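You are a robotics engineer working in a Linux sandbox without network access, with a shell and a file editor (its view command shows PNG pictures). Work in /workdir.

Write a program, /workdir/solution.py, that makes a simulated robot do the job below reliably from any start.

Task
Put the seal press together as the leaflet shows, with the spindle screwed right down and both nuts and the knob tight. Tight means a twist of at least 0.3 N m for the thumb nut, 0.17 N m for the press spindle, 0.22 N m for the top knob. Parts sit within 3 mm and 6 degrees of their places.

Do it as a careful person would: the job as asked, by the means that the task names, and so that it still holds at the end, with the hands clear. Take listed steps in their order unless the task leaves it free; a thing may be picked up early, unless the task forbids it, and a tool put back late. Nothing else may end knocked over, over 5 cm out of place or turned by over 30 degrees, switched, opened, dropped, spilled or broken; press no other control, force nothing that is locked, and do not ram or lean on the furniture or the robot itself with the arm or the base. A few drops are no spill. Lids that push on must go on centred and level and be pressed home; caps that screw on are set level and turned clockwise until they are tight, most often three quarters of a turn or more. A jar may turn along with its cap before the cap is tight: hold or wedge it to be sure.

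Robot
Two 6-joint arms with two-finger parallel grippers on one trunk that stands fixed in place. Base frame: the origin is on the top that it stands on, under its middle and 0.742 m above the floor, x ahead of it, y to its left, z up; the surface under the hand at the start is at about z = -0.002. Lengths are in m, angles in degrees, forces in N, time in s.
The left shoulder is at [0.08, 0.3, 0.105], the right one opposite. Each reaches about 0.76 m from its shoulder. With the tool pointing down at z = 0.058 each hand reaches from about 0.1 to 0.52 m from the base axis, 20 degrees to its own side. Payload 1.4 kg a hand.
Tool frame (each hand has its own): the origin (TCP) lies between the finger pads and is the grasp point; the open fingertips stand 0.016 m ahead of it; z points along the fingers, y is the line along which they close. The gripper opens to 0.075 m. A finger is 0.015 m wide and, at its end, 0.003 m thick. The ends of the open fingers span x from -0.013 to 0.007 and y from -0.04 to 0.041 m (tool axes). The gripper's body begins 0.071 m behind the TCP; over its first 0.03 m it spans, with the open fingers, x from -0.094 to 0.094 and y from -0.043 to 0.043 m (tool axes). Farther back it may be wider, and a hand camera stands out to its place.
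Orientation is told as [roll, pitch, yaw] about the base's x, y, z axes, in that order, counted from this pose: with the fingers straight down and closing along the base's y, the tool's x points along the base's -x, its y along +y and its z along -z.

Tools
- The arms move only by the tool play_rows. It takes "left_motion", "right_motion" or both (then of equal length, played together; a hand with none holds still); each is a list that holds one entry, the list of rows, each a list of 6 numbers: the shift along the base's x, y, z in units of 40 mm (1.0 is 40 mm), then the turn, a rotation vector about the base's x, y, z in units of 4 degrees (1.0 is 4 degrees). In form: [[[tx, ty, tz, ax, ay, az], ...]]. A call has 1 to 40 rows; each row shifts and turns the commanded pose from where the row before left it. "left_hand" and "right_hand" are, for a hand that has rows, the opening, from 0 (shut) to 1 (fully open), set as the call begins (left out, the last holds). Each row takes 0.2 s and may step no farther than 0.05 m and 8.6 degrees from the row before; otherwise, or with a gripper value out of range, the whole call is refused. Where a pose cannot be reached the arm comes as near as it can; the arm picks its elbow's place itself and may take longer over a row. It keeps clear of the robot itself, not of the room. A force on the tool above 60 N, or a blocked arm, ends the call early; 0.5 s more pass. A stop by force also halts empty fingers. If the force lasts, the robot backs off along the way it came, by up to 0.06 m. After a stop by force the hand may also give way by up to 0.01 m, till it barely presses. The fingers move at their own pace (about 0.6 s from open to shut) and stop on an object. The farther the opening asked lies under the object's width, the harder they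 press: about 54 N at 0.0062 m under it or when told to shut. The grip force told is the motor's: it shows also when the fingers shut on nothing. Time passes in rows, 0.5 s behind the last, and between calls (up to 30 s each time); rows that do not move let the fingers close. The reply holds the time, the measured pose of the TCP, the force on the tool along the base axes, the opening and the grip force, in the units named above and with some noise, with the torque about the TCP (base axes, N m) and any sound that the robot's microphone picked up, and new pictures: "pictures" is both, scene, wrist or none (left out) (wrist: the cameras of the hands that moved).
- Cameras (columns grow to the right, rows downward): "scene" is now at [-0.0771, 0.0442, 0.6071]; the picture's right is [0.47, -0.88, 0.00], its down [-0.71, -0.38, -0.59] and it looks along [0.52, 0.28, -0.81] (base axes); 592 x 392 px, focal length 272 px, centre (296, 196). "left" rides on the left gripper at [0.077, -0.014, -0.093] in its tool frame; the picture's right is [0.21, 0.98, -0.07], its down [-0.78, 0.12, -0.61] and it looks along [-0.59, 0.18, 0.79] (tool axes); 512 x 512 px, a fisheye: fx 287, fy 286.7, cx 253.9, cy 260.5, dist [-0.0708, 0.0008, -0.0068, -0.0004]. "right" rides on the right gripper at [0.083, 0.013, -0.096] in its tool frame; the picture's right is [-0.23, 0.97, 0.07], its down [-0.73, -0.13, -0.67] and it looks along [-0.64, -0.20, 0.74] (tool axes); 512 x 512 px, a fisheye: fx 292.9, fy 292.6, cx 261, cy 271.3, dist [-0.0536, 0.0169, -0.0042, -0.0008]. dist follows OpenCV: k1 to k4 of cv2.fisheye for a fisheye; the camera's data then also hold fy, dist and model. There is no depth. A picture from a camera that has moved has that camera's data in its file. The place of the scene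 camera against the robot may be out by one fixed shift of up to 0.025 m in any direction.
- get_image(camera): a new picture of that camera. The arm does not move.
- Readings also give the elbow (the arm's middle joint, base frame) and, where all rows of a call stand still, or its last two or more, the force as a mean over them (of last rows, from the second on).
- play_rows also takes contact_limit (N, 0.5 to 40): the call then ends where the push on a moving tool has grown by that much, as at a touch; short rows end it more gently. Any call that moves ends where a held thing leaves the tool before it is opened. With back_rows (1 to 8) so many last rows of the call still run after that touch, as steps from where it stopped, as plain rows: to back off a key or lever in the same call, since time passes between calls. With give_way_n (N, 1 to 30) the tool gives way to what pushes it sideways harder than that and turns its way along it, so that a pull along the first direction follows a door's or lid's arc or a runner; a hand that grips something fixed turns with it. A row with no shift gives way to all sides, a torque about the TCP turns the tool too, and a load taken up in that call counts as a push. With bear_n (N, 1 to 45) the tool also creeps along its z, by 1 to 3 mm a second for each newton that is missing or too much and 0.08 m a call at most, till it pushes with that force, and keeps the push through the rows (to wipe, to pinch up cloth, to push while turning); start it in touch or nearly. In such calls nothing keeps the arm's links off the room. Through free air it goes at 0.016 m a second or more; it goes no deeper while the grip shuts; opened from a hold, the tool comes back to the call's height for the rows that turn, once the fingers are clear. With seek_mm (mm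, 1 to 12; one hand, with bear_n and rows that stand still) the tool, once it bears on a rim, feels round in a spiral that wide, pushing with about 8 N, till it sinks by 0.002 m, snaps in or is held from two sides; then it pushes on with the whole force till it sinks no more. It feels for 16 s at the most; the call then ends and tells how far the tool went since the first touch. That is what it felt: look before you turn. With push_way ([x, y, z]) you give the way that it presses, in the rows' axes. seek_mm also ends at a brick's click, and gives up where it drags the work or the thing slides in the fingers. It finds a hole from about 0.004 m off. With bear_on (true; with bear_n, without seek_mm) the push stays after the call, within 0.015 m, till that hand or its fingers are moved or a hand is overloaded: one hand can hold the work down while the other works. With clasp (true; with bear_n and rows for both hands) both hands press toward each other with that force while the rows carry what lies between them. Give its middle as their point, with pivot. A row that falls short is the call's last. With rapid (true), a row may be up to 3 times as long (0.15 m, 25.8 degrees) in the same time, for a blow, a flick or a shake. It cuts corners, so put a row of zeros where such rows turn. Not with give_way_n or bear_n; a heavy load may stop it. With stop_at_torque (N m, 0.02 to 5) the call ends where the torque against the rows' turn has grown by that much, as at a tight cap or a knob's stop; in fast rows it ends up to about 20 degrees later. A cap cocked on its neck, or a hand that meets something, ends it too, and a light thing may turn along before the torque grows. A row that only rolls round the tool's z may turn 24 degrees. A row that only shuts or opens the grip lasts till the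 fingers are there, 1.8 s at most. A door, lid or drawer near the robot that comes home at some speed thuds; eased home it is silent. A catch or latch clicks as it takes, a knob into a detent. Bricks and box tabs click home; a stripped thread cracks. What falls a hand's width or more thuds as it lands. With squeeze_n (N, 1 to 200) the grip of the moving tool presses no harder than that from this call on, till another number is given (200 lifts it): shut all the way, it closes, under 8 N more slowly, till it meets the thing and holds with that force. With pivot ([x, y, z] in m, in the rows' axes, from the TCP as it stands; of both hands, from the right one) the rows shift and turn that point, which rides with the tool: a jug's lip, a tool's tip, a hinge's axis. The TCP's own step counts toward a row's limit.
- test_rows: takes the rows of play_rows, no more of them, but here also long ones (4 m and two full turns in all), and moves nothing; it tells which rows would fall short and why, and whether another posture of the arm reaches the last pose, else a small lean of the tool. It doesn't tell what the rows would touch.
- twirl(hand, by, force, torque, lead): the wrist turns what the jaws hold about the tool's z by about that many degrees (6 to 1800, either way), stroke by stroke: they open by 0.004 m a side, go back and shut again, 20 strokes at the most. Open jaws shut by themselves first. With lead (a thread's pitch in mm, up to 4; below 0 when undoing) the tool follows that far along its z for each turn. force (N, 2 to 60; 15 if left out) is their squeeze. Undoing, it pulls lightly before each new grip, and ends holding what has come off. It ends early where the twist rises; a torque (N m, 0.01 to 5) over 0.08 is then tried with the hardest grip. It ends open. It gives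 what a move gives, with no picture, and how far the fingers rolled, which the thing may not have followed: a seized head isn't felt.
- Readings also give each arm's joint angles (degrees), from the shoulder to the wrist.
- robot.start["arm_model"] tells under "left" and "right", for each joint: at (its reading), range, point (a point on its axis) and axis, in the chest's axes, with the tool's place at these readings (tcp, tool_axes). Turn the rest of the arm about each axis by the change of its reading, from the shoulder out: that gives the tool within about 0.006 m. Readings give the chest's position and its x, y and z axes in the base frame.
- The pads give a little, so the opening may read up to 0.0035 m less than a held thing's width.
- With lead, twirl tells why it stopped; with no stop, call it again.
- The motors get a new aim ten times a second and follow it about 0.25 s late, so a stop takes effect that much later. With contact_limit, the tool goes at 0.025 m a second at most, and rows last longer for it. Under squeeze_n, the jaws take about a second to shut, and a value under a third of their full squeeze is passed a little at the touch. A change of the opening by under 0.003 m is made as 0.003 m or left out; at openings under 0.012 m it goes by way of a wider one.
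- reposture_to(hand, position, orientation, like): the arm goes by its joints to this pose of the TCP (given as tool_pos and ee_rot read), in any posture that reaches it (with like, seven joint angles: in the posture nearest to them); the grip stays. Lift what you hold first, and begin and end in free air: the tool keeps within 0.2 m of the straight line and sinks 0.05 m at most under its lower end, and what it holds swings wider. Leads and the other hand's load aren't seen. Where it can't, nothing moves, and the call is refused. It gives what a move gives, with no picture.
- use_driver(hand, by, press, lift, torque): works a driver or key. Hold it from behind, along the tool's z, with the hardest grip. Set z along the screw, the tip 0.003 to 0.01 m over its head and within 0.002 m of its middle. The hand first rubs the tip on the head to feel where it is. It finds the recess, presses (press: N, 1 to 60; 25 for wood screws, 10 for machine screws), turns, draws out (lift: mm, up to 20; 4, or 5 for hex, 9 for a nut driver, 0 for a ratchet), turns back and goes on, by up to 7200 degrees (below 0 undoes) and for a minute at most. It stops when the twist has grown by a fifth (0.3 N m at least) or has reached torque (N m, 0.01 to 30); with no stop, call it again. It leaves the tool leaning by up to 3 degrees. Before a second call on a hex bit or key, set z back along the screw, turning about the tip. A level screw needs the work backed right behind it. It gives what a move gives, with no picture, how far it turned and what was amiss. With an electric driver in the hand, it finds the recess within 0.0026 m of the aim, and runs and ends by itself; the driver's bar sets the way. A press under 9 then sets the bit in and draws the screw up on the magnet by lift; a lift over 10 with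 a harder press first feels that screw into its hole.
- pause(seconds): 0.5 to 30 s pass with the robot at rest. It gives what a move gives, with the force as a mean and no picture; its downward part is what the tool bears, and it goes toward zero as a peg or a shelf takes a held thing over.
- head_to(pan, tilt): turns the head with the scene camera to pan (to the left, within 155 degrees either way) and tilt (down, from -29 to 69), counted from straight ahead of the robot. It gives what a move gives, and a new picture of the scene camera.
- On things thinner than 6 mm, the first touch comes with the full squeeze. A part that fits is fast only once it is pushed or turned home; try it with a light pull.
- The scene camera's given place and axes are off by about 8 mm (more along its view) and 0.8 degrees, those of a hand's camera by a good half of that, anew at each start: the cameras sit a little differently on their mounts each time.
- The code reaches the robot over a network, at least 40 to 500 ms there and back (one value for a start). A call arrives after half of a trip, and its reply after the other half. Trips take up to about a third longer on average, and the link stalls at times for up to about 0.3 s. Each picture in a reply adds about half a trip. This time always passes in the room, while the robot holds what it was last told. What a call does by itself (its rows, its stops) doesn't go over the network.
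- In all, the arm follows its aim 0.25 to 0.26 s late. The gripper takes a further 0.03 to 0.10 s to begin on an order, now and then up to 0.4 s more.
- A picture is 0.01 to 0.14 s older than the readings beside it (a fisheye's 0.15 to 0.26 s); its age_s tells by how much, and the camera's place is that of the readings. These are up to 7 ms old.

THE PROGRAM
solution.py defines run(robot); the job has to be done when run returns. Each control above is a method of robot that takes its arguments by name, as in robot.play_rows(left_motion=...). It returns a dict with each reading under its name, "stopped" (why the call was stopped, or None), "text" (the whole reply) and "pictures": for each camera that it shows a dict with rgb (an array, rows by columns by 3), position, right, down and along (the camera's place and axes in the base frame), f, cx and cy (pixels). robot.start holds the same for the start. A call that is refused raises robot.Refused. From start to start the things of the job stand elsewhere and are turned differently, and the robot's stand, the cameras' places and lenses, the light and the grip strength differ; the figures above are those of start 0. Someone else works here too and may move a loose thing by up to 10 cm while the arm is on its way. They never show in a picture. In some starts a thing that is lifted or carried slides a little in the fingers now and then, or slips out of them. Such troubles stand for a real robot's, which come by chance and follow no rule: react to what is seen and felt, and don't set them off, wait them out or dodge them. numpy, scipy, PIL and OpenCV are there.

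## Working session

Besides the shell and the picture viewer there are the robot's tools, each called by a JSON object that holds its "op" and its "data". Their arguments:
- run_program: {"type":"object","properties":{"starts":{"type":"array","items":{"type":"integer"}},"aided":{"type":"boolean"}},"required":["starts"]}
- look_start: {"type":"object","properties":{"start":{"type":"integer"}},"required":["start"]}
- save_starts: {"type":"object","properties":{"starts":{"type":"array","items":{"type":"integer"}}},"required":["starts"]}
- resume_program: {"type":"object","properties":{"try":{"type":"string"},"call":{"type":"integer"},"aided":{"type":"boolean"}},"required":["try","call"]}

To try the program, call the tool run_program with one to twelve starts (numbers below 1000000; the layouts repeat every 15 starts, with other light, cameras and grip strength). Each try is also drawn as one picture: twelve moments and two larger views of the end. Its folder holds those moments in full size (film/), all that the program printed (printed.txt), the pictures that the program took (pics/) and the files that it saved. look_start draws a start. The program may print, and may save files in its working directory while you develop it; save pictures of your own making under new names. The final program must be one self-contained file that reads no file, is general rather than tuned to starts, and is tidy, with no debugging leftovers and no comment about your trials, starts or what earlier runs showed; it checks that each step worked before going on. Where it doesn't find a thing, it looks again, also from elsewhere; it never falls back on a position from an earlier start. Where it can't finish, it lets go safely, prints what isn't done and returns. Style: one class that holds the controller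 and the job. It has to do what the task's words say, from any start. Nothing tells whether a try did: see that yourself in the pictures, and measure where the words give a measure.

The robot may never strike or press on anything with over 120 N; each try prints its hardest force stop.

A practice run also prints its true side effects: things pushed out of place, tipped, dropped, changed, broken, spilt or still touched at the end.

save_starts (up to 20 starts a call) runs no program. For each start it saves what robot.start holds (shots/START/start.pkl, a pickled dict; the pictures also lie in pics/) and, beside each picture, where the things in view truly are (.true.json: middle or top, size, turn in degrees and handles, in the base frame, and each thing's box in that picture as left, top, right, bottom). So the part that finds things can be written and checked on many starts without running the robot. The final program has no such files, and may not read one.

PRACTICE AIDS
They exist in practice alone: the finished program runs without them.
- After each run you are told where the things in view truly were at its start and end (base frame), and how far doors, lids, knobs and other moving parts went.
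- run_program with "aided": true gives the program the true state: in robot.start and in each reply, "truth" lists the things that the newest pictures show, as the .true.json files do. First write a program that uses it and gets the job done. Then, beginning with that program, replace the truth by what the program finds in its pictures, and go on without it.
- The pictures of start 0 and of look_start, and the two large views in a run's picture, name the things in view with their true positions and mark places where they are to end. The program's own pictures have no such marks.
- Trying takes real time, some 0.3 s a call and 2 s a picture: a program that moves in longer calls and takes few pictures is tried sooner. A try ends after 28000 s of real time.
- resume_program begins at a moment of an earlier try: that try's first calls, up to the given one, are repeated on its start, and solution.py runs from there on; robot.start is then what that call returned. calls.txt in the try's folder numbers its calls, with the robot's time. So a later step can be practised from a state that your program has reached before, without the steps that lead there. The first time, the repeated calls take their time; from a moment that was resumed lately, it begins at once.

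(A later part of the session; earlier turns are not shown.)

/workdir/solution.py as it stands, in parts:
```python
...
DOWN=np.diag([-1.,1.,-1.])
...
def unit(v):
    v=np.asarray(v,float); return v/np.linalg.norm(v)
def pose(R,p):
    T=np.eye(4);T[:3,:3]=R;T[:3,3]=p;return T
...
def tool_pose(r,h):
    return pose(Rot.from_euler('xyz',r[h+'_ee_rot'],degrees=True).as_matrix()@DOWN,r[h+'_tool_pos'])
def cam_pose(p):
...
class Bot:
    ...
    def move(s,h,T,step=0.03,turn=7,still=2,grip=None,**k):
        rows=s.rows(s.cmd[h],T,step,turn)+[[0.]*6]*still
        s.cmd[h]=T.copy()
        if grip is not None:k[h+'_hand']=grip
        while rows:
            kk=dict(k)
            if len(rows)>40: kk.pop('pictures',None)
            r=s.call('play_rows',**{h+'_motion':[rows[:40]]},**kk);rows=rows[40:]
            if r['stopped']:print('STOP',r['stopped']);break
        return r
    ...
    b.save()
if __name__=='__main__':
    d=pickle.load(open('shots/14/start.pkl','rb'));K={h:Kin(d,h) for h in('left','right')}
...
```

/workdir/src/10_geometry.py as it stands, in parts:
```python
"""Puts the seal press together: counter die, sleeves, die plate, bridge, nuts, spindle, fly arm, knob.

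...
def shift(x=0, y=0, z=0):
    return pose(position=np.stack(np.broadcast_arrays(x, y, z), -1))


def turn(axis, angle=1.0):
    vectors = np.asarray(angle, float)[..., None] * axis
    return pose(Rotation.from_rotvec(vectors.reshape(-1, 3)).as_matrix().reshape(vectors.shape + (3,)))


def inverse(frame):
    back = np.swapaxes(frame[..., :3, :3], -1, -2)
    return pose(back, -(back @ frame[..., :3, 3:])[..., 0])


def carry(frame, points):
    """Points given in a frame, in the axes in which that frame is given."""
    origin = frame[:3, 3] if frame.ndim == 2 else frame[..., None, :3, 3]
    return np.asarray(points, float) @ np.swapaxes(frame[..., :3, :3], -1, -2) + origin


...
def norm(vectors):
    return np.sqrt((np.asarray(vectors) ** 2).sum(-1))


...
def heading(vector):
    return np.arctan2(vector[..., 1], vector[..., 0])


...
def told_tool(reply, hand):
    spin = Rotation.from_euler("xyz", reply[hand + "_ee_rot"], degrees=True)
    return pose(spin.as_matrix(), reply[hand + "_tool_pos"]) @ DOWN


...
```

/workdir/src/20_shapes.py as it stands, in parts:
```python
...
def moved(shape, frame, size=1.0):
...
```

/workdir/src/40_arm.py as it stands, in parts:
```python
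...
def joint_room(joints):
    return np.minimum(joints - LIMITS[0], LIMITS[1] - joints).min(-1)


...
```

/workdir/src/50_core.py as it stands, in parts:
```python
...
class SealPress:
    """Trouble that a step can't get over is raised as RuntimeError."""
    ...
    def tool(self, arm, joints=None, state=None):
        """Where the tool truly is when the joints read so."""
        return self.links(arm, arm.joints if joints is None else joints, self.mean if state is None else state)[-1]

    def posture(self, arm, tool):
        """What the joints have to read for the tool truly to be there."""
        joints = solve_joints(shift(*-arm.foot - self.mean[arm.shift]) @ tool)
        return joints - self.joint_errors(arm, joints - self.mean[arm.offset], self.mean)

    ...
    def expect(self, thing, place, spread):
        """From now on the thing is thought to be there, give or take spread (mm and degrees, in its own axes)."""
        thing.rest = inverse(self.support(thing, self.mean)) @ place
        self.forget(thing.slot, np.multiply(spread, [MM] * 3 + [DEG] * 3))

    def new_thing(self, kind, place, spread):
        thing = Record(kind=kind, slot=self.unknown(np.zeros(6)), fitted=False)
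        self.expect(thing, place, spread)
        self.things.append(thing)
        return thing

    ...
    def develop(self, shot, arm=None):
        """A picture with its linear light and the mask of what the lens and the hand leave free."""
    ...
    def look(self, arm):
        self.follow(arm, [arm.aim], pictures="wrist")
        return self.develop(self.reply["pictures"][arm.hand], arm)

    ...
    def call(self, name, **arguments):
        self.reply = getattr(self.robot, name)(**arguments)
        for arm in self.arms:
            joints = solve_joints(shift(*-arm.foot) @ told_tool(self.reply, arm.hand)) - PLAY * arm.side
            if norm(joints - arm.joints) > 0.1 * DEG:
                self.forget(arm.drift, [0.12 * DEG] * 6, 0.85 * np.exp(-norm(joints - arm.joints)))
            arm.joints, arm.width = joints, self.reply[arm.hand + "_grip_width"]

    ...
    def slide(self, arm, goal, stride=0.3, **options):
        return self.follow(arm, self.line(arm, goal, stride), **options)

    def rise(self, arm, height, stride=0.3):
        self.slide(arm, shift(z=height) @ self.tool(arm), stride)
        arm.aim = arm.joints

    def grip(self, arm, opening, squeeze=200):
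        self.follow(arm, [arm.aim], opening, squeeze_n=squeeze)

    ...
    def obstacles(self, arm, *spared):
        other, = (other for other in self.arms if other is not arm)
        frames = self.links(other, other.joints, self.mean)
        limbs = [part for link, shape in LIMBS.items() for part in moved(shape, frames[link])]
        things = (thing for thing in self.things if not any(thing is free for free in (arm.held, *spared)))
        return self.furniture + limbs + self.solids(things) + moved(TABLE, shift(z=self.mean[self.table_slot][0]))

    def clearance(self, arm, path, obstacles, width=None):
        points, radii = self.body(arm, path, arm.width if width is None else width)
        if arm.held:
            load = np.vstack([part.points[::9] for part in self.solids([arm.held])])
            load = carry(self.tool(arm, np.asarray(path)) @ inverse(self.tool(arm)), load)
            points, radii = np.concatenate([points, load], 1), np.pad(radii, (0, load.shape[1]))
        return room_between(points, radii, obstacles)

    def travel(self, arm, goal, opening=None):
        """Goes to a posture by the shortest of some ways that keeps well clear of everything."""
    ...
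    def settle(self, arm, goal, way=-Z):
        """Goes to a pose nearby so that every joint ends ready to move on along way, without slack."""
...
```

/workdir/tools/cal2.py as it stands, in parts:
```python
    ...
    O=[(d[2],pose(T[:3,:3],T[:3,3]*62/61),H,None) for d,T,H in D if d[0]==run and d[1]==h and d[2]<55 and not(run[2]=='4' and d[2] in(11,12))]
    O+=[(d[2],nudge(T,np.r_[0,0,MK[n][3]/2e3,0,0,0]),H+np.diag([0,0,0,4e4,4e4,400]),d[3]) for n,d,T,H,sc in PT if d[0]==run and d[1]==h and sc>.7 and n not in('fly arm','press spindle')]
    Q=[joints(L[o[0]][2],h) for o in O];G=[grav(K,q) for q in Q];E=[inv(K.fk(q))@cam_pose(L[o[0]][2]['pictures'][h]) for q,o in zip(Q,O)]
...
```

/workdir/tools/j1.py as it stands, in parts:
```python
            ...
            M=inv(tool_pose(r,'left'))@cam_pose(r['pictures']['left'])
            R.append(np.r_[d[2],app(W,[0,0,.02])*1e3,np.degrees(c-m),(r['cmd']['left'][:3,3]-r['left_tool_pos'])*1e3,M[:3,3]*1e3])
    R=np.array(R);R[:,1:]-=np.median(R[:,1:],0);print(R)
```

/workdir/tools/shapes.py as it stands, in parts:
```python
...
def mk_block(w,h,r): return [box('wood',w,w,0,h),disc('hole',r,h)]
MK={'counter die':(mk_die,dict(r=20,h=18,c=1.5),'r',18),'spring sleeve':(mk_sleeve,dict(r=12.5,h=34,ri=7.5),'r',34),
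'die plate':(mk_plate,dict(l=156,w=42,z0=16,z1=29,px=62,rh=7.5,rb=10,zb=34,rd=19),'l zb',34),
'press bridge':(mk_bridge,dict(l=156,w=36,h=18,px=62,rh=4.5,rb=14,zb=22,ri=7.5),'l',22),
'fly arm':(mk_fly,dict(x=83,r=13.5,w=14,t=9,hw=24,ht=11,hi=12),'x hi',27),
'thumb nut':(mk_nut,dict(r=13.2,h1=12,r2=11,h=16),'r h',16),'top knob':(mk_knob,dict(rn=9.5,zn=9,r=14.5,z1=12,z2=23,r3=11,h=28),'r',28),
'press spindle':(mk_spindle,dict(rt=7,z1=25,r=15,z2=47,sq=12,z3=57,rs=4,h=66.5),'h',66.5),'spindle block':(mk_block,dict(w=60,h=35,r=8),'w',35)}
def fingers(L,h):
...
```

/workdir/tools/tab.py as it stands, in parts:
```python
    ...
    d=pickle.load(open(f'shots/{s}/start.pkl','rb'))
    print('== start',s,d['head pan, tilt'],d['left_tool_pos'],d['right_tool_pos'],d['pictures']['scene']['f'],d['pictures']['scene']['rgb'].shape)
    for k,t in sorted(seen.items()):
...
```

```bash
cd /workdir && cat > src/45_parts.py <<'EOF'

# ---------------------------------------------------------------- the parts (in mm, for a kit of size 1)

# grip: height of the TCP on the part; seat and mouth: height of the part's foot when home and when it first can touch.
PARTS = {
    "die": Record(grip=22.5, width=40, squeeze=200, seat=14, mouth=20.7),
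    "sleeve": Record(grip=33, width=25, squeeze=20, seat=18, mouth=107.6),
    "plate": Record(grip=27, width=41.2, squeeze=200, seat=37.7, mouth=93.3),
    "bridge": Record(grip=18, width=35.7, squeeze=200, seat=82.9, mouth=107.6),
    "nut": Record(grip=17.5, width=26.4, squeeze=200, seat=101, mouth=107.6),
    "spindle": Record(grip=44, width=31, squeeze=200, seat=80.2, mouth=105.2),
    "fly arm": Record(grip=19, width=14.7, squeeze=200, seat=117.6, mouth=138.1),
    "knob": Record(grip=25, width=29, squeeze=200, seat=136.7, mouth=146.7),
}
STEPS = (("die", 0), ("sleeve", -62), ("sleeve", 62), ("plate", 0), ("bridge", 0), ("nut", -62), ("nut", 62),
         ("spindle", 0), ("fly arm", 0), ("knob", 0))
ON_TABLE = (0.2, 0.2, 0.2)

EOF
cat > src/70_job.py <<'EOF'

    # ------------------------------------------------------------ viewpoints

    def view(self, arm, point, height, roll=0, tilt=0):
        """A picture of a point from about that height above it, with the hand turned about so."""
        bearing = heading(point - arm.foot)
        rolls, tilts, backs, ups = np.array(list(product(np.arange(-100, 101, 25) * DEG, np.arange(0, 46, 15) * DEG,
                                                         (-0.04, 0, 0.05, 0.1, 0.2), (0, 0.04)))).T
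        frames = shift(*point) @ shift(z=height + ups) @ turn(Z, bearing) @ shift(-backs)
        tools = frames @ turn(Y, -tilts) @ turn(Z, rolls) @ DOWN
        postures = self.posture(arm, tools)
        sights = unit(carry(inverse(tools), [point])[:, 0] - arm.lens[:3, 3])
        cost = (np.abs(rolls - roll) + np.abs(tilts - tilt) + 4 * np.abs(backs) + 5 * ups
                + 8 * np.maximum(norm(sights - unit(np.array([-0.3, 0, 1]))) - 0.2, 0))
        cost[joint_room(postures) < 2 * DEG] = np.inf
        order = np.argsort(cost)[:min(100, np.isfinite(cost).sum())]
        margin = 0.02 if arm.trained else 0.035
        clear = order[self.clearance(arm, postures[order], self.obstacles(arm), FULL_OPENING) > margin] if len(order) else []
        if not len(clear):
            raise RuntimeError("no place to look from")
        self.travel(arm, postures[clear[0]], None if arm.held else FULL_OPENING)
        return self.look(arm)

    def sight_all(self, picture, reach=0.3):
        eye = self.camera(picture)[:3, 3]
        return [thing for thing in self.things if norm(self.place(thing)[:3, 3] - eye) < reach + 0.15 * (thing is self.base)
                and self.sight(thing, picture)]

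    def train(self, arm):
        """Learns an arm's errors from views of the base."""
        for roll, tilt in ((0, 0), (-75, 0), (-50, 30), (25, 30), (75, 0)):
            picture = self.view(arm, self.place(self.base)[:3, 3], 0.16, roll * DEG, tilt * DEG)
            self.sight_fingers(picture)
            self.sight_all(picture)
        arm.trained = True

    # ------------------------------------------------------------ taking a part

    def grasps(self, thing):
        """Poses of the tool on a part, in the part's axes, and how far each is tilted."""
        spins = np.arange(24) * 15 if thing.kind in ROUND else (0, 180)
        spots = (-28, 28) if thing.kind == "fly arm" else (0,)
        spot, spin, tilt = np.array(list(product(spots, spins, (0, 8, 16, 24, 32, 38)))).T
        grips = shift(spot * self.mm, 0, (PARTS[thing.kind].grip - 15) * self.mm + 0.015 * np.cos(tilt * DEG) + 0.005 * np.sin(tilt * DEG))
        return grips @ turn(Z, spin * DEG) @ turn(Y, -tilt * DEG) @ DOWN, tilt

    def rate(self, arm, tools, width, lift, *spared):
        """A cost for each pose at which to grip or let go, coming from that far above."""
        low, high = self.posture(arm, tools), self.posture(arm, shift(z=lift) @ tools)
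        slack = np.minimum(joint_room(low), joint_room(high))
        cost = np.where(slack > 0, np.abs(low[:, 5]) + np.maximum(4 - slack / DEG, 0) / 2, np.inf)
        good = np.flatnonzero(slack > 0)
        if len(good):
            *obstacles, table = self.obstacles(arm, *spared)
            room = np.minimum(self.clearance(arm, low[good], obstacles, width), self.clearance(arm, high[good], obstacles, width))
            cost[good] += np.where(room > 0, np.maximum(0.012 - room, 0) / 0.003, np.inf)
            cost[good] += np.where(self.clearance(arm, low[good], [table], width) > -0.002, 0, np.inf)
        return cost

    def seats(self, kind, x):
        spins = np.arange(24) * 15 if kind in ROUND else np.array([0, 180])
        return self.place(self.base) @ shift(x * self.mm, 0, PARTS[kind].seat * self.mm) @ turn(Z, spins * DEG)

    def rate_seats(self, thing, seats, grasp):
        part, tools = PARTS[thing.kind], seats @ grasp
        cost = self.rate(self.worker, tools, part.width * self.mm + 0.01, (part.mouth - part.seat) * self.mm + 0.012, thing)
        return cost + 12 * norm((inverse(self.place(self.base)) @ tools @ self.worker.lens)[:, :2, 3])

    def choose_grasp(self, thing, x):
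        arm, width = self.worker, PARTS[thing.kind].width * self.mm + 0.014
        grasps, tilts = self.grasps(thing)
        cost = self.rate(arm, self.place(thing) @ grasps, width, 0.04, thing) + tilts / 8
        for index in np.argsort(cost)[:np.isfinite(cost).sum()]:
            if np.isfinite(self.rate_seats(thing, self.seats(thing.kind, x), grasps[index]).min()):
                return grasps[index]
        return None

    def take(self, arm, thing, grasp):
        part = PARTS[thing.kind]
        self.travel(arm, self.posture(arm, shift(z=0.04) @ self.place(thing) @ grasp), FULL_OPENING)
        for height in (0.035, 0.022):
            self.settle(arm, shift(z=height) @ self.place(thing) @ grasp)
            if not self.sight(thing, self.look(arm)):
                return False
        self.grip(arm, part.width * self.mm + 0.014)
        self.slide(arm, self.place(thing) @ grasp, 0.15)
        place = self.place(thing)
        self.grip(arm, 0, part.squeeze)
        if abs(arm.width + 0.0015 - part.width * self.mm) > 0.004:
            return False
        hold = inverse(self.tool(arm)) @ place
        along = grasp[:3, :3].T @ Z
        spin = np.arctan2(hold[0, 2], -hold[2, 2]) - np.arctan2(along[0], -along[2])
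        hold = pose((turn(Y, -spin) @ inverse(grasp))[:3, :3], hold[:3, 3] * [1, 0, 1])
        arm.held = thing
        self.expect(thing, self.tool(arm) @ hold, (0.8, 0.8, 0.8, 0.6, 0.6, 0.6))
        self.rise(arm, 0.04)
        return self.sight(thing, self.look(arm))

    # ------------------------------------------------------------ fitting a part

    def hand_for(self, arm, place):
        """The pose of the tool that puts what it holds there."""
        return place @ inverse(self.place(arm.held)) @ self.tool(arm)

    def hover(self, arm, spot, tolerance=0.4 * MM):
        """Brings the held part to a pose given in the base's axes, by the hand's camera."""
        for _ in range(4):
            self.settle(arm, self.hand_for(arm, self.place(self.base) @ spot))
            self.sight_all(self.look(arm), 0.22)
            miss = gap(self.place(self.base) @ spot, self.place(arm.held))
            if norm(miss[:2]) + (0 if arm.held.kind in ROUND else 0.03 * abs(miss[5])) < tolerance:
                break

    def height(self, thing):
        return (inverse(self.place(self.base)) @ self.place(thing))[2, 3]

    def lower(self, arm, height, stride=0.08):
        """Aims the held part straight down at a height over the base's foot, and tells how far it stays above."""
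        aim = self.tool(arm, arm.aim)
        lead = aim[2, 3] - self.tool(arm)[2, 3]
        self.slide(arm, shift(z=height - self.height(arm.held) - lead) @ aim, stride)
        return self.height(arm.held) - height

    def let_go(self, arm, fitted, lift=0.04):
        thing, place = arm.held, self.place(arm.held)
        self.grip(arm, arm.width + 0.012)
        arm.held, thing.fitted = None, fitted
        self.expect(thing, place, (1.5, 1.5, 1.5, 1, 1, 1))
        self.rise(arm, lift)

    def fit(self, thing, x):
        arm, part = self.worker, PARTS[thing.kind]
        seats = self.seats(thing.kind, x)
        arm.held, grasp = None, inverse(self.place(thing)) @ self.tool(arm)
        seat = inverse(self.place(self.base)) @ seats[self.rate_seats(thing, seats, grasp).argmin()]
        arm.held = thing

        def at(height):
            return shift(z=height - seat[2, 3]) @ seat
        mouth = part.mouth * self.mm
        self.travel(arm, self.posture(arm, self.hand_for(arm, self.place(self.base) @ at(mouth + 0.012))))
        gates = {"sleeve": (107.6, 82.9), "plate": (93.3, 68.6)}.get(thing.kind, (part.mouth,))
        self.hover(arm, at(mouth + 0.010), 2 * MM)
        for attempt in range(5):
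            self.hover(arm, at(gates[-1] * self.mm + 0.006))
            if self.lower(arm, gates[-1] * self.mm - 0.006) < 0.003:
                break
            self.rise(arm, 0.012)
        self.lower(arm, seat[2, 3], 0.15)
        self.lower(arm, seat[2, 3] - 0.005)
        self.let_go(arm, True, mouth - seat[2, 3] + 0.012)
        self.sight_all(self.look(arm))

    def step(self, kind, x):
        thing = min((thing for thing in self.things if thing.kind == kind and not thing.fitted),
                    key=lambda thing: norm(self.place(thing)[:3, 3] - self.place(self.base)[:3, 3]))
        self.sight_all(self.view(self.worker, self.place(thing)[:3, 3], 0.1))
        grasp = self.choose_grasp(thing, x)
        if grasp is None or not self.take(self.worker, thing, grasp):
            raise RuntimeError("no grasp")
        self.fit(thing, x)

    def work(self):
        if self.base is None:
            self.survey()
        for step in STEPS[len(self.done):]:
            self.step(*step)
            self.done.append(step)


def run(robot):
    SealPress(robot).work()
EOF
cat > tools/dev.py <<'EOF'


# ================================================================ development only
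import glob, json, os, pickle, sys, time, traceback
np.set_printoptions(suppress=True, linewidth=200, precision=2)
NAMES = {"counter die": "die", "spring sleeve": "sleeve", "die plate": "plate", "press bridge": "bridge", "thumb nut": "nut",
         "press spindle": "spindle", "fly arm": "fly arm", "top knob": "knob", "spindle block": "block"}
U6 = np.array([MM] * 3 + [DEG] * 3)


class Dev(SealPress):
    out, log, depth = None, [], 0

    def say(self, *a):
        print(f"[{len(Dev.log)} {self.reply.get('time', 0):.0f}s]" + " " * Dev.depth, *a, file=Dev.out or sys.stdout, flush=True)

    def call(self, name, **k):
        super().call(name, **k)
        r = self.reply
        Dev.log.append((name, k, r))
        if r["stopped"]:
            self.say("STOPPED", name, r["stopped"])
        extra = [l for l in r["text"].split("\n") if l.split(":")[0] not in self.robot.start["text"] and "joints allow" not in l and "mean force" not in l]
        if extra:
            self.say("TEXT", extra)
        if os.path.exists("/workdir/STOP"):
            raise KeyboardInterrupt

    def truth_of(self, thing):
        T = [t for t in self.reply.get("truth") or [] if NAMES.get(t["name"]) == thing.kind]
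        if not T:
            return ""
        top = max(p.corners[:, 2].max() for p in SHAPES[thing.kind]) * self.size
        c = carry(self.place(thing), [0, 0, top / 2])
        t = min(T, key=lambda t: norm(t["centre"] - c))
        return f"err {((c - t['centre']) / MM).round(1)} true {t['centre']} yaw {t['yaw']} tilt {t['tilt']}"

    def match(self, picture, shape, view, free, around=()):
        self.last_prior = view(self.mean)
        self.last_fit = super().match(picture, shape, view, free, around)
        return self.last_fit

    def sight_fingers(self, picture):
        super().sight_fingers(picture)
        self.say("fingers", self.last_fit and round(self.last_fit.score, 2), round(self.surprise), self.mean[picture["arm"].mount] / U6)

    def sight(self, thing, picture, *a, **k):
        self.surprise, self.last_fit = -1, None
        ok = super().sight(thing, picture, *a, **k)
        f = self.last_fit
        if f is not None:
            held = any(a.held is thing for a in self.arms)
            self.reply.setdefault("fits", []).append(dict(kind=thing.kind, ok=ok, frame=f.frame, prior=self.last_prior, score=f.score, pixels=f.pixels,
                                                          support=f.support / f.length, held=held, size=self.size, fitted=thing.fitted,
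                                                          camera=picture["arm"].hand if picture["arm"] else "scene", eye=self.camera(picture)))
            self.say("see", thing.kind, "held" * held, "OK" if ok else "no", f"sc {f.score:.2f} sh {f.shown:.2f} len {f.length.sum():.0f} d {norm(f.frame[:3, 3]):.2f} chi {self.surprise:.0f}",
                     (gap(self.last_prior, f.frame) / U6).round(1), self.truth_of(thing))
        return ok

    def report(self):
        m = self.mean
        B = self.place(self.base)
        self.say("k", round(self.size, 4), "table", m[self.table_slot] / MM, "base", B[:3, 3] / MM, round(heading(B[:, 0]) / DEG, 2))
        for a in self.arms:
            if a.trained:
                self.say(a.hand, "off", m[a.offset] / DEG, "shift", m[a.shift] / MM, "give", m[a.give][1:5] / DEG, "play", m[a.play] / DEG, "mount", m[a.mount] / U6)

    def mark(self, label):
        state = {k: v for k, v in self.__dict__.items() if k not in ("robot", "reply", "last_fit")}
        key = (self.reply["time"], self.reply["left_tool_pos"], self.reply["right_tool_pos"])
        pickle.dump((key, state), open(f"mark_{len(Dev.log):04d}_{label}.pkl", "wb"))
        self.say("=== MARK", label, f"cpu {time.process_time():.0f} wall {time.time() - Dev.t0:.0f}")

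    def resume(self):
        r = self.robot.start
        best = []
        for p in glob.glob("/workdir/runs/*/mark_*.pkl"):
            key, state = pickle.load(open(p, "rb"))
            best.append((abs(key[0] - r["time"]) * 1e-4 + norm(np.r_[key[1], key[2]] - np.r_[r["left_tool_pos"], r["right_tool_pos"]]), p))
        e, p = min(best)
        self.say("resumed", p, e)
        self.__dict__.update(pickle.load(open(p, "rb"))[1])
        return p

    def step(self, kind, x):
        self.mark(kind.replace(" ", ""))
        self.report()
        if len(self.done) >= OPT.get("steps", 99):
            raise KeyboardInterrupt
        return super().step(kind, x)

    def survey(self):
        if not OPT.get("cheat"):
            return super().survey()
        s = int(os.getcwd().split("start")[-1].split("_")[0]) % 15
        seen = {}
        for q in (s, s + 15):
            for c in ("scene", "left", "right"):
                for t in json.load(open(f"/workdir/shots/{q}/pics/000_{c}.true.json"))["things"]:
                    if not any(u["name"] == t["name"] and norm(np.subtract(u["centre"], t["centre"])) < 0.01 for u in seen.values()):
                        seen[len(seen)] = t
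        W = pickle.load(open("/workdir/tmp/bases.pkl", "rb"))[s]
        self.base = self.new_thing("base", shift(W[0, 3], W[1, 3], -0.003) @ turn(Z, heading(W[:, 0])), (20, 20, 0, 0, 0, 3))
        self.sight(self.base, self.develop(self.reply["pictures"]["scene"]))
        for t in seen.values():
            if t["name"] == "leaflet":
                l, w, h = np.array(t["size"]) / MM
                F = shift(*t["centre"][:2]) @ turn(Z, t["yaw"] * DEG)
                self.furniture += moved([box("x", l, w, 0, h, spacing=50), box("x", 3000, 100, 0, 1000, 0, w / 2 + 55, 500)], F)
            else:
                P = shift(*t["centre"][:2], -0.003 + (0.0055 if t["name"] == "press spindle" else 0)) @ turn(Z, t["yaw"] * DEG)
                self.new_thing(NAMES[t["name"]], P, (4, 4, 0.3, 0.3, 0.3, 3))
        self.worker = min(self.arms, key=lambda arm: norm(arm.foot - W[:3, 3]))
        other, = (a for a in self.arms if a is not self.worker)
        self.travel(other, np.array([np.sign(other.foot[1]) * 30, -25, 118, 80, 0, 0]) * DEG)
        self.train(self.worker)


def traced(name):
    inner = getattr(Dev, name)

    def outer(self, *a, **k):
        def short(v):
            if isinstance(v, Record):
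                return getattr(v, "hand", None) or getattr(v, "kind", "rec")
            if isinstance(v, np.ndarray):
                return str((v[:3, 3] / MM).round(1)) if v.shape == (4, 4) else str((v / DEG).round()) if v.shape == (6,) else str(v.round(3)) if v.size < 6 else f"arr{v.shape}"
            if isinstance(v, (list, tuple)):
                return "(" + ",".join(map(short, v[:4])) + ")"
            return "pic" if isinstance(v, dict) else f"{v:.4f}" if isinstance(v, float) else "fn" if callable(v) else str(v)
        self.say(">", name, *map(short, a), *(f"{n}={short(v)}" for n, v in k.items()))
        Dev.depth += 1
        try:
            result = inner(self, *a, **k)
        finally:
            Dev.depth -= 1
        arm = next((v for v in a if isinstance(v, Record) and hasattr(v, "hand")), self.worker)
        info = ""
        if arm:
            info = f"w {arm.width / MM:.1f} F {self.reply[arm.hand + '_force']} M {self.reply[arm.hand + '_ft_torque']} tcp {(self.tool(arm)[:3, 3] / MM).round(1)}"
            if arm.held:
                T = inverse(self.place(self.base)) @ self.place(arm.held)
                info += f" part {(T[:3, 3] / self.mm).round(1)} tilt {(T[:2, 2] / DEG).round(1)} yaw {heading(T[:, 0]) / DEG:.1f}"
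        self.say("<", name, short(result), info)
        return result
    setattr(Dev, name, outer)


OPT = {}
exec(open("/workdir/tools/opt.py").read())
for _name in OPT.get("trace", "").split():
    if hasattr(Dev, _name):
        traced(_name)


def run(robot):
    Dev.out, Dev.t0 = open("dev.txt", "w"), time.time()
    job = Dev(robot)
    try:
        if robot.start["time"] > 1:
            job.resume()
        if "experiment" in OPT:
            OPT["experiment"](job)
        else:
            job.work()
    except BaseException:
        job.say(traceback.format_exc())
        print(traceback.format_exc()[-300:])
    job.mark("end")
    for name, k, r in [("start", {}, robot.start)] + Dev.log:
        for p in r["pictures"].values():
            if "rgb" in p:
                p["png"] = cv2.imencode(".png", p.pop("rgb"))[1]
    pickle.dump([("start", {}, robot.start)] + Dev.log, open("log.pkl", "wb"))
EOF
cat > tools/opt.py <<'EOF'
OPT.update(cheat=True, steps=5, trace="travel settle take hover lower let_go grip rise")
EOF
cat > build.sh <<'EOF'
#!/bin/bash
# build.sh [final]
cd /workdir
cat src/*.py > tmp/final.py
cat tmp/final.py tools/dev.py > tools/sol.py
if [ "$1" = final ]; then cp tmp/final.py solution.py; else cp tools/sol.py solution.py; fi
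cd tools && python3 -c "import sol"
EOF
chmod +x build.sh && time ./build.sh && cat > tools/mock.py <<'EOF'
# dry run without physics or pictures: catches coding errors and shows planning results
import sys,os,pickle,copy
from sol import *
import sol
class Mock:
    class Refused(Exception):pass
    def __init__(s,n):
        s.start=pickle.load(open(f'/workdir/shots/{n}/start.pkl','rb'));s.T={h:told_tool(s.start,h) for h in HANDS};s.w={h:.075 for h in HANDS};s.t=0;s.job=None
    def play_rows(s,**k):
        for h in HANDS:
            for r in k.get(h+'_motion',[[]])[0]:
                r=np.array(r);assert k.get('rapid') or norm(r[:3])<=1.25 and norm(r[3:])<=2.15
                s.T[h]=pose(turn(r[3:]*4*DEG)[:3,:3]@s.T[h][:3,:3],s.T[h][:3,3]+r[:3]*.04);s.t+=.2
            if h+'_hand' in k:
                s.w[h]=k[h+'_hand']*.075
                if s.w[h]==0:
                    a=s.job.arms[HANDS.index(h)];t=min((t for t in s.job.things if t.kind in PARTS),key=lambda t:norm(s.job.place(t)[:3,3]+[0,0,PARTS[t.kind].grip*MM]-s.job.tool(a)[:3,3]));s.w[h]=PARTS[t.kind].width*s.job.mm-.001
        s.t+=.7;r=dict(s.start,time=s.t)
        for h in HANDS:
            r[h+'_tool_pos']=s.T[h][:3,3].tolist();r[h+'_ee_rot']=Rotation.from_matrix((s.T[h]@DOWN)[:3,:3]).as_euler('xyz',degrees=True).tolist();r[h+'_grip_width']=s.w[h]
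        return r
class Blind(Dev):
    def sight(s,*a,**k):return True
    def sight_fingers(s,p):pass
    def mark(s,l):s.say('MARK',l,time.process_time())
if __name__=='__main__':
    n=int(sys.argv[1]);os.makedirs(f'/tmp/m_start{n}',exist_ok=True);os.chdir(f'/tmp/m_start{n}')
    m=Mock(n);j=m.job=Blind(m);OPT['cheat']=True;j.work()
EOF
cd tools && python3 mock.py 6 2>&1 | grep -v "settle\|grip\|rise" | cut -c1-170 | tail -50
```

```text
[92 142s] > travel left [-34.  -5. 109.  75.   0.  58.]
[93 150s] < travel None w 40.2 F [-0.7, 0.0, -1.0] M [-0.02, 0.01, 0.03] tcp [270.  202.8 124.2] part [ -1.7   1.2 100.2] tilt [0.5 0.1] yaw 179.1
[93 150s] > hover left [  0.    0.  103.3] 0.0020
[95 153s] < hover None w 40.2 F [-0.7, 0.0, -1.0] M [-0.02, 0.01, 0.03] tcp [271.  204.  127.2] part [ -0.4   0.3 103.2] tilt [ 0.1 -0.1] yaw 180.0
[95 153s] > hover left [ 0.   0.  74.6]
[97 155s] < hover None w 40.2 F [-0.7, 0.0, -1.0] M [-0.02, 0.01, 0.03] tcp [271.  204.5  98.6] part [ 0.2  0.3 74.6] tilt [-0. -0.] yaw 180.0
[97 155s] > lower left 0.0626
[98 157s] < lower -0.0000 w 40.2 F [-0.7, 0.0, -1.0] M [-0.02, 0.01, 0.03] tcp [270.8 204.6  86.6] part [ 0.3  0.5 62.6] tilt [-0. -0.] yaw 180.0
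[98 157s] > lower left 0.0377 0.1500
[99 159s] < lower 0.0000 w 40.2 F [-0.7, 0.0, -1.0] M [-0.02, 0.01, 0.03] tcp [270.5 204.8  61.7] part [ 0.5  0.8 37.7] tilt [-0.  -0.1] yaw 180.0
[99 159s] > lower left 0.0327
[100 160s] < lower 0.0000 w 40.2 F [-0.7, 0.0, -1.0] M [-0.02, 0.01, 0.03] tcp [270.4 204.9  56.7] part [ 0.6  1.  32.7] tilt [-0.1 -0.1] yaw 180.0
[100 160s] > let_go left True 0.0676
[102 163s] < let_go None w 52.2 F [-0.7, 0.0, -1.0] M [-0.02, 0.01, 0.03] tcp [269.7 205.4 128.8]
[103 164s] MARK bridge 2.51937019
[103 164s] k 1.0 table [-3.] base [271.3 204.1  -3. ] 88.58
[103 164s] left off [-0.   -0.03 -0.03 -0.13  0.    0.  ] shift [ 2.23 -0.    5.37] give [0.07 0.2  0.7  1.5 ] play [0. 0. 0. 0. 0. 0.] mount [0. 0. 0. 0. 0. 0.]
[103 164s] > travel left [ 38. -12. 122.  69.  -0.   0.] 0.0750
[104 168s] < travel None w 75.0 F [-0.7, 0.0, -1.0] M [-0.02, 0.01, 0.03] tcp [200.2 405.1  93.1]
[105 169s] > take left bridge [ 0.  0. 18.]
[105 169s]  > travel left [ 28. -13. 133.  60.  -0.  41.] 0.0750
[106 172s]  < travel None w 75.0 F [-0.7, 0.0, -1.0] M [-0.02, 0.01, 0.03] tcp [196.2 407.3  55.3]
[115 183s] < take True w 34.7 F [-0.7, 0.0, -1.0] M [-0.02, 0.01, 0.03] tcp [198.  405.   58.8] part [199.   77.9  43.8] tilt [-0.1  0.3] yaw 78.4
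[115 183s] > travel left [-34.  -5. 107.  77.   0.  58.]
[116 187s] < travel None w 34.7 F [-0.7, 0.0, -1.0] M [-0.02, 0.01, 0.03] tcp [273.1 203.6 130.5] part [ -0.6  -1.7 115.5] tilt [-0.3 -0.4] yaw -0.0
[116 187s] > hover left [  0.    0.  117.6] 0.0020
[118 189s] < hover None w 34.7 F [-0.7, 0.0, -1.0] M [-0.02, 0.01, 0.03] tcp [271.3 204.4 132.6] part [  0.    0.1 117.6] tilt [-0. -0.] yaw 0.0
[118 189s] > hover left [  0.    0.  113.6]
[120 192s] < hover None w 34.7 F [-0.7, 0.0, -1.0] M [-0.02, 0.01, 0.03] tcp [271.2 204.4 128.6] part [  0.1   0.1 113.6] tilt [-0. -0.] yaw -0.0
[120 192s] > lower left 0.1016
[121 193s] < lower -0.0000 w 34.7 F [-0.7, 0.0, -1.0] M [-0.02, 0.01, 0.03] tcp [271.  204.5 116.6] part [  0.2   0.3 101.6] tilt [-0. -0.] yaw -0.0
[121 193s] > lower left 0.0829 0.1500
[122 195s] < lower -0.0000 w 34.7 F [-0.7, 0.0, -1.0] M [-0.02, 0.01, 0.03] tcp [270.8 204.7  97.9] part [ 0.3  0.5 82.9] tilt [-0.  -0.1] yaw -0.0
[122 195s] > lower left 0.0779
[123 196s] < lower -0.0000 w 34.7 F [-0.7, 0.0, -1.0] M [-0.02, 0.01, 0.03] tcp [270.7 204.8  92.9] part [ 0.4  0.7 77.9] tilt [-0.  -0.1] yaw -0.0
[123 196s] > let_go left True 0.0367
[125 198s] < let_go None w 46.7 F [-0.7, 0.0, -1.0] M [-0.02, 0.01, 0.03] tcp [269.7 205.4 134.1]
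[126 199s] MARK nut 2.872351324
[126 199s] k 1.0 table [-3.] base [271.3 204.1  -3. ] 88.58
[126 199s] left off [-0.   -0.03 -0.03 -0.13  0.    0.  ] shift [ 2.23 -0.    5.37] give [0.07 0.2  0.7  1.5 ] play [0. 0. 0. 0. 0. 0.] mount [0. 0. 0. 0. 0. 0.]
Traceback (most recent call last):
  File "/workdir/tools/mock.py", line 28, in <module>
    m=Mock(n);j=m.job=Blind(m);OPT['cheat']=True;j.work()
                                                 ~~~~~~^^
  File "/workdir/tools/sol.py", line 898, in work
    self.step(*step)
    ~~~~~~~~~^^^^^^^
  File "/workdir/tools/sol.py", line 992, in step
    raise KeyboardInterrupt
KeyboardInterrupt
real	0m0.514s
user	0m0.596s
sys	0m0.055s
```

{"op": "run_program", "data": {"starts": [6], "aided": true}}

```text
start 6: the program ran to its end; ended at 297 s after 182 calls; force stops 0; side effects: none; picture: runs/006_start6/film.png
truly, at the start (base frame, m): counter die middle [0.391, 0.502, 0.002], turned -108.0 degrees; spring sleeve middle [0.128, 0.117, 0.009], turned 46.0 degrees; spring sleeve middle [0.246, -0.142, 0.009], turned 171.0 degrees; die plate middle [0.119, 0.528, 0.009], turned 140.0 degrees; press bridge middle [0.198, 0.405, 0.004], turned 167.0 degrees; fly arm middle [0.37, 0.152, 0.006], turned 125.0 degrees; thumb nut middle [0.132, -0.017, 0.001], turned -54.0 degrees; thumb nut middle [0.246, 0.011, 0.001], turned 98.0 degrees; press spindle middle [0.325, -0.035, 0.03], turned -30.0 degrees; top knob middle [0.396, 0.306, 0.006], turned 93.0 degrees; leaflet middle [0.599, 0.12, 0.135], turned -88.0 degrees; spindle block middle [0.325, -0.035, 0.01], turned -55.0 degrees
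truly, at the end (base frame, m): counter die middle [0.262, 0.191, 0.017], turned -151.0 degrees; die plate middle [0.262, 0.192, 0.049], turned -91.0 degrees; press bridge middle [0.263, 0.193, 0.084], turned 89.0 degrees; fly arm middle [0.37, 0.152, 0.006], turned 125.0 degrees; thumb nut middle [0.132, -0.017, 0.001], turned -54.0 degrees; thumb nut middle [0.246, 0.011, 0.001], turned 98.0 degrees; press spindle middle [0.325, -0.035, 0.03], turned -30.0 degrees; top knob middle [0.396, 0.306, 0.006], turned 93.0 degrees; spindle block middle [0.325, -0.035, 0.01], turned -55.0 degrees; leaflet middle [0.599, 0.12, 0.135], turned -88.0 degrees
Traceback (most recent call last):
  File "solution.py", line 1068, in run
    job.work()
    ~~~~~~~~^^
  File "solution.py", line 898, in work
    self.step(*step)
    ~~~~~~~~~^^^^^^^
  File "solution.py", line 992, in step
    raise KeyboardInterrupt
KeyboardInterrupt
```

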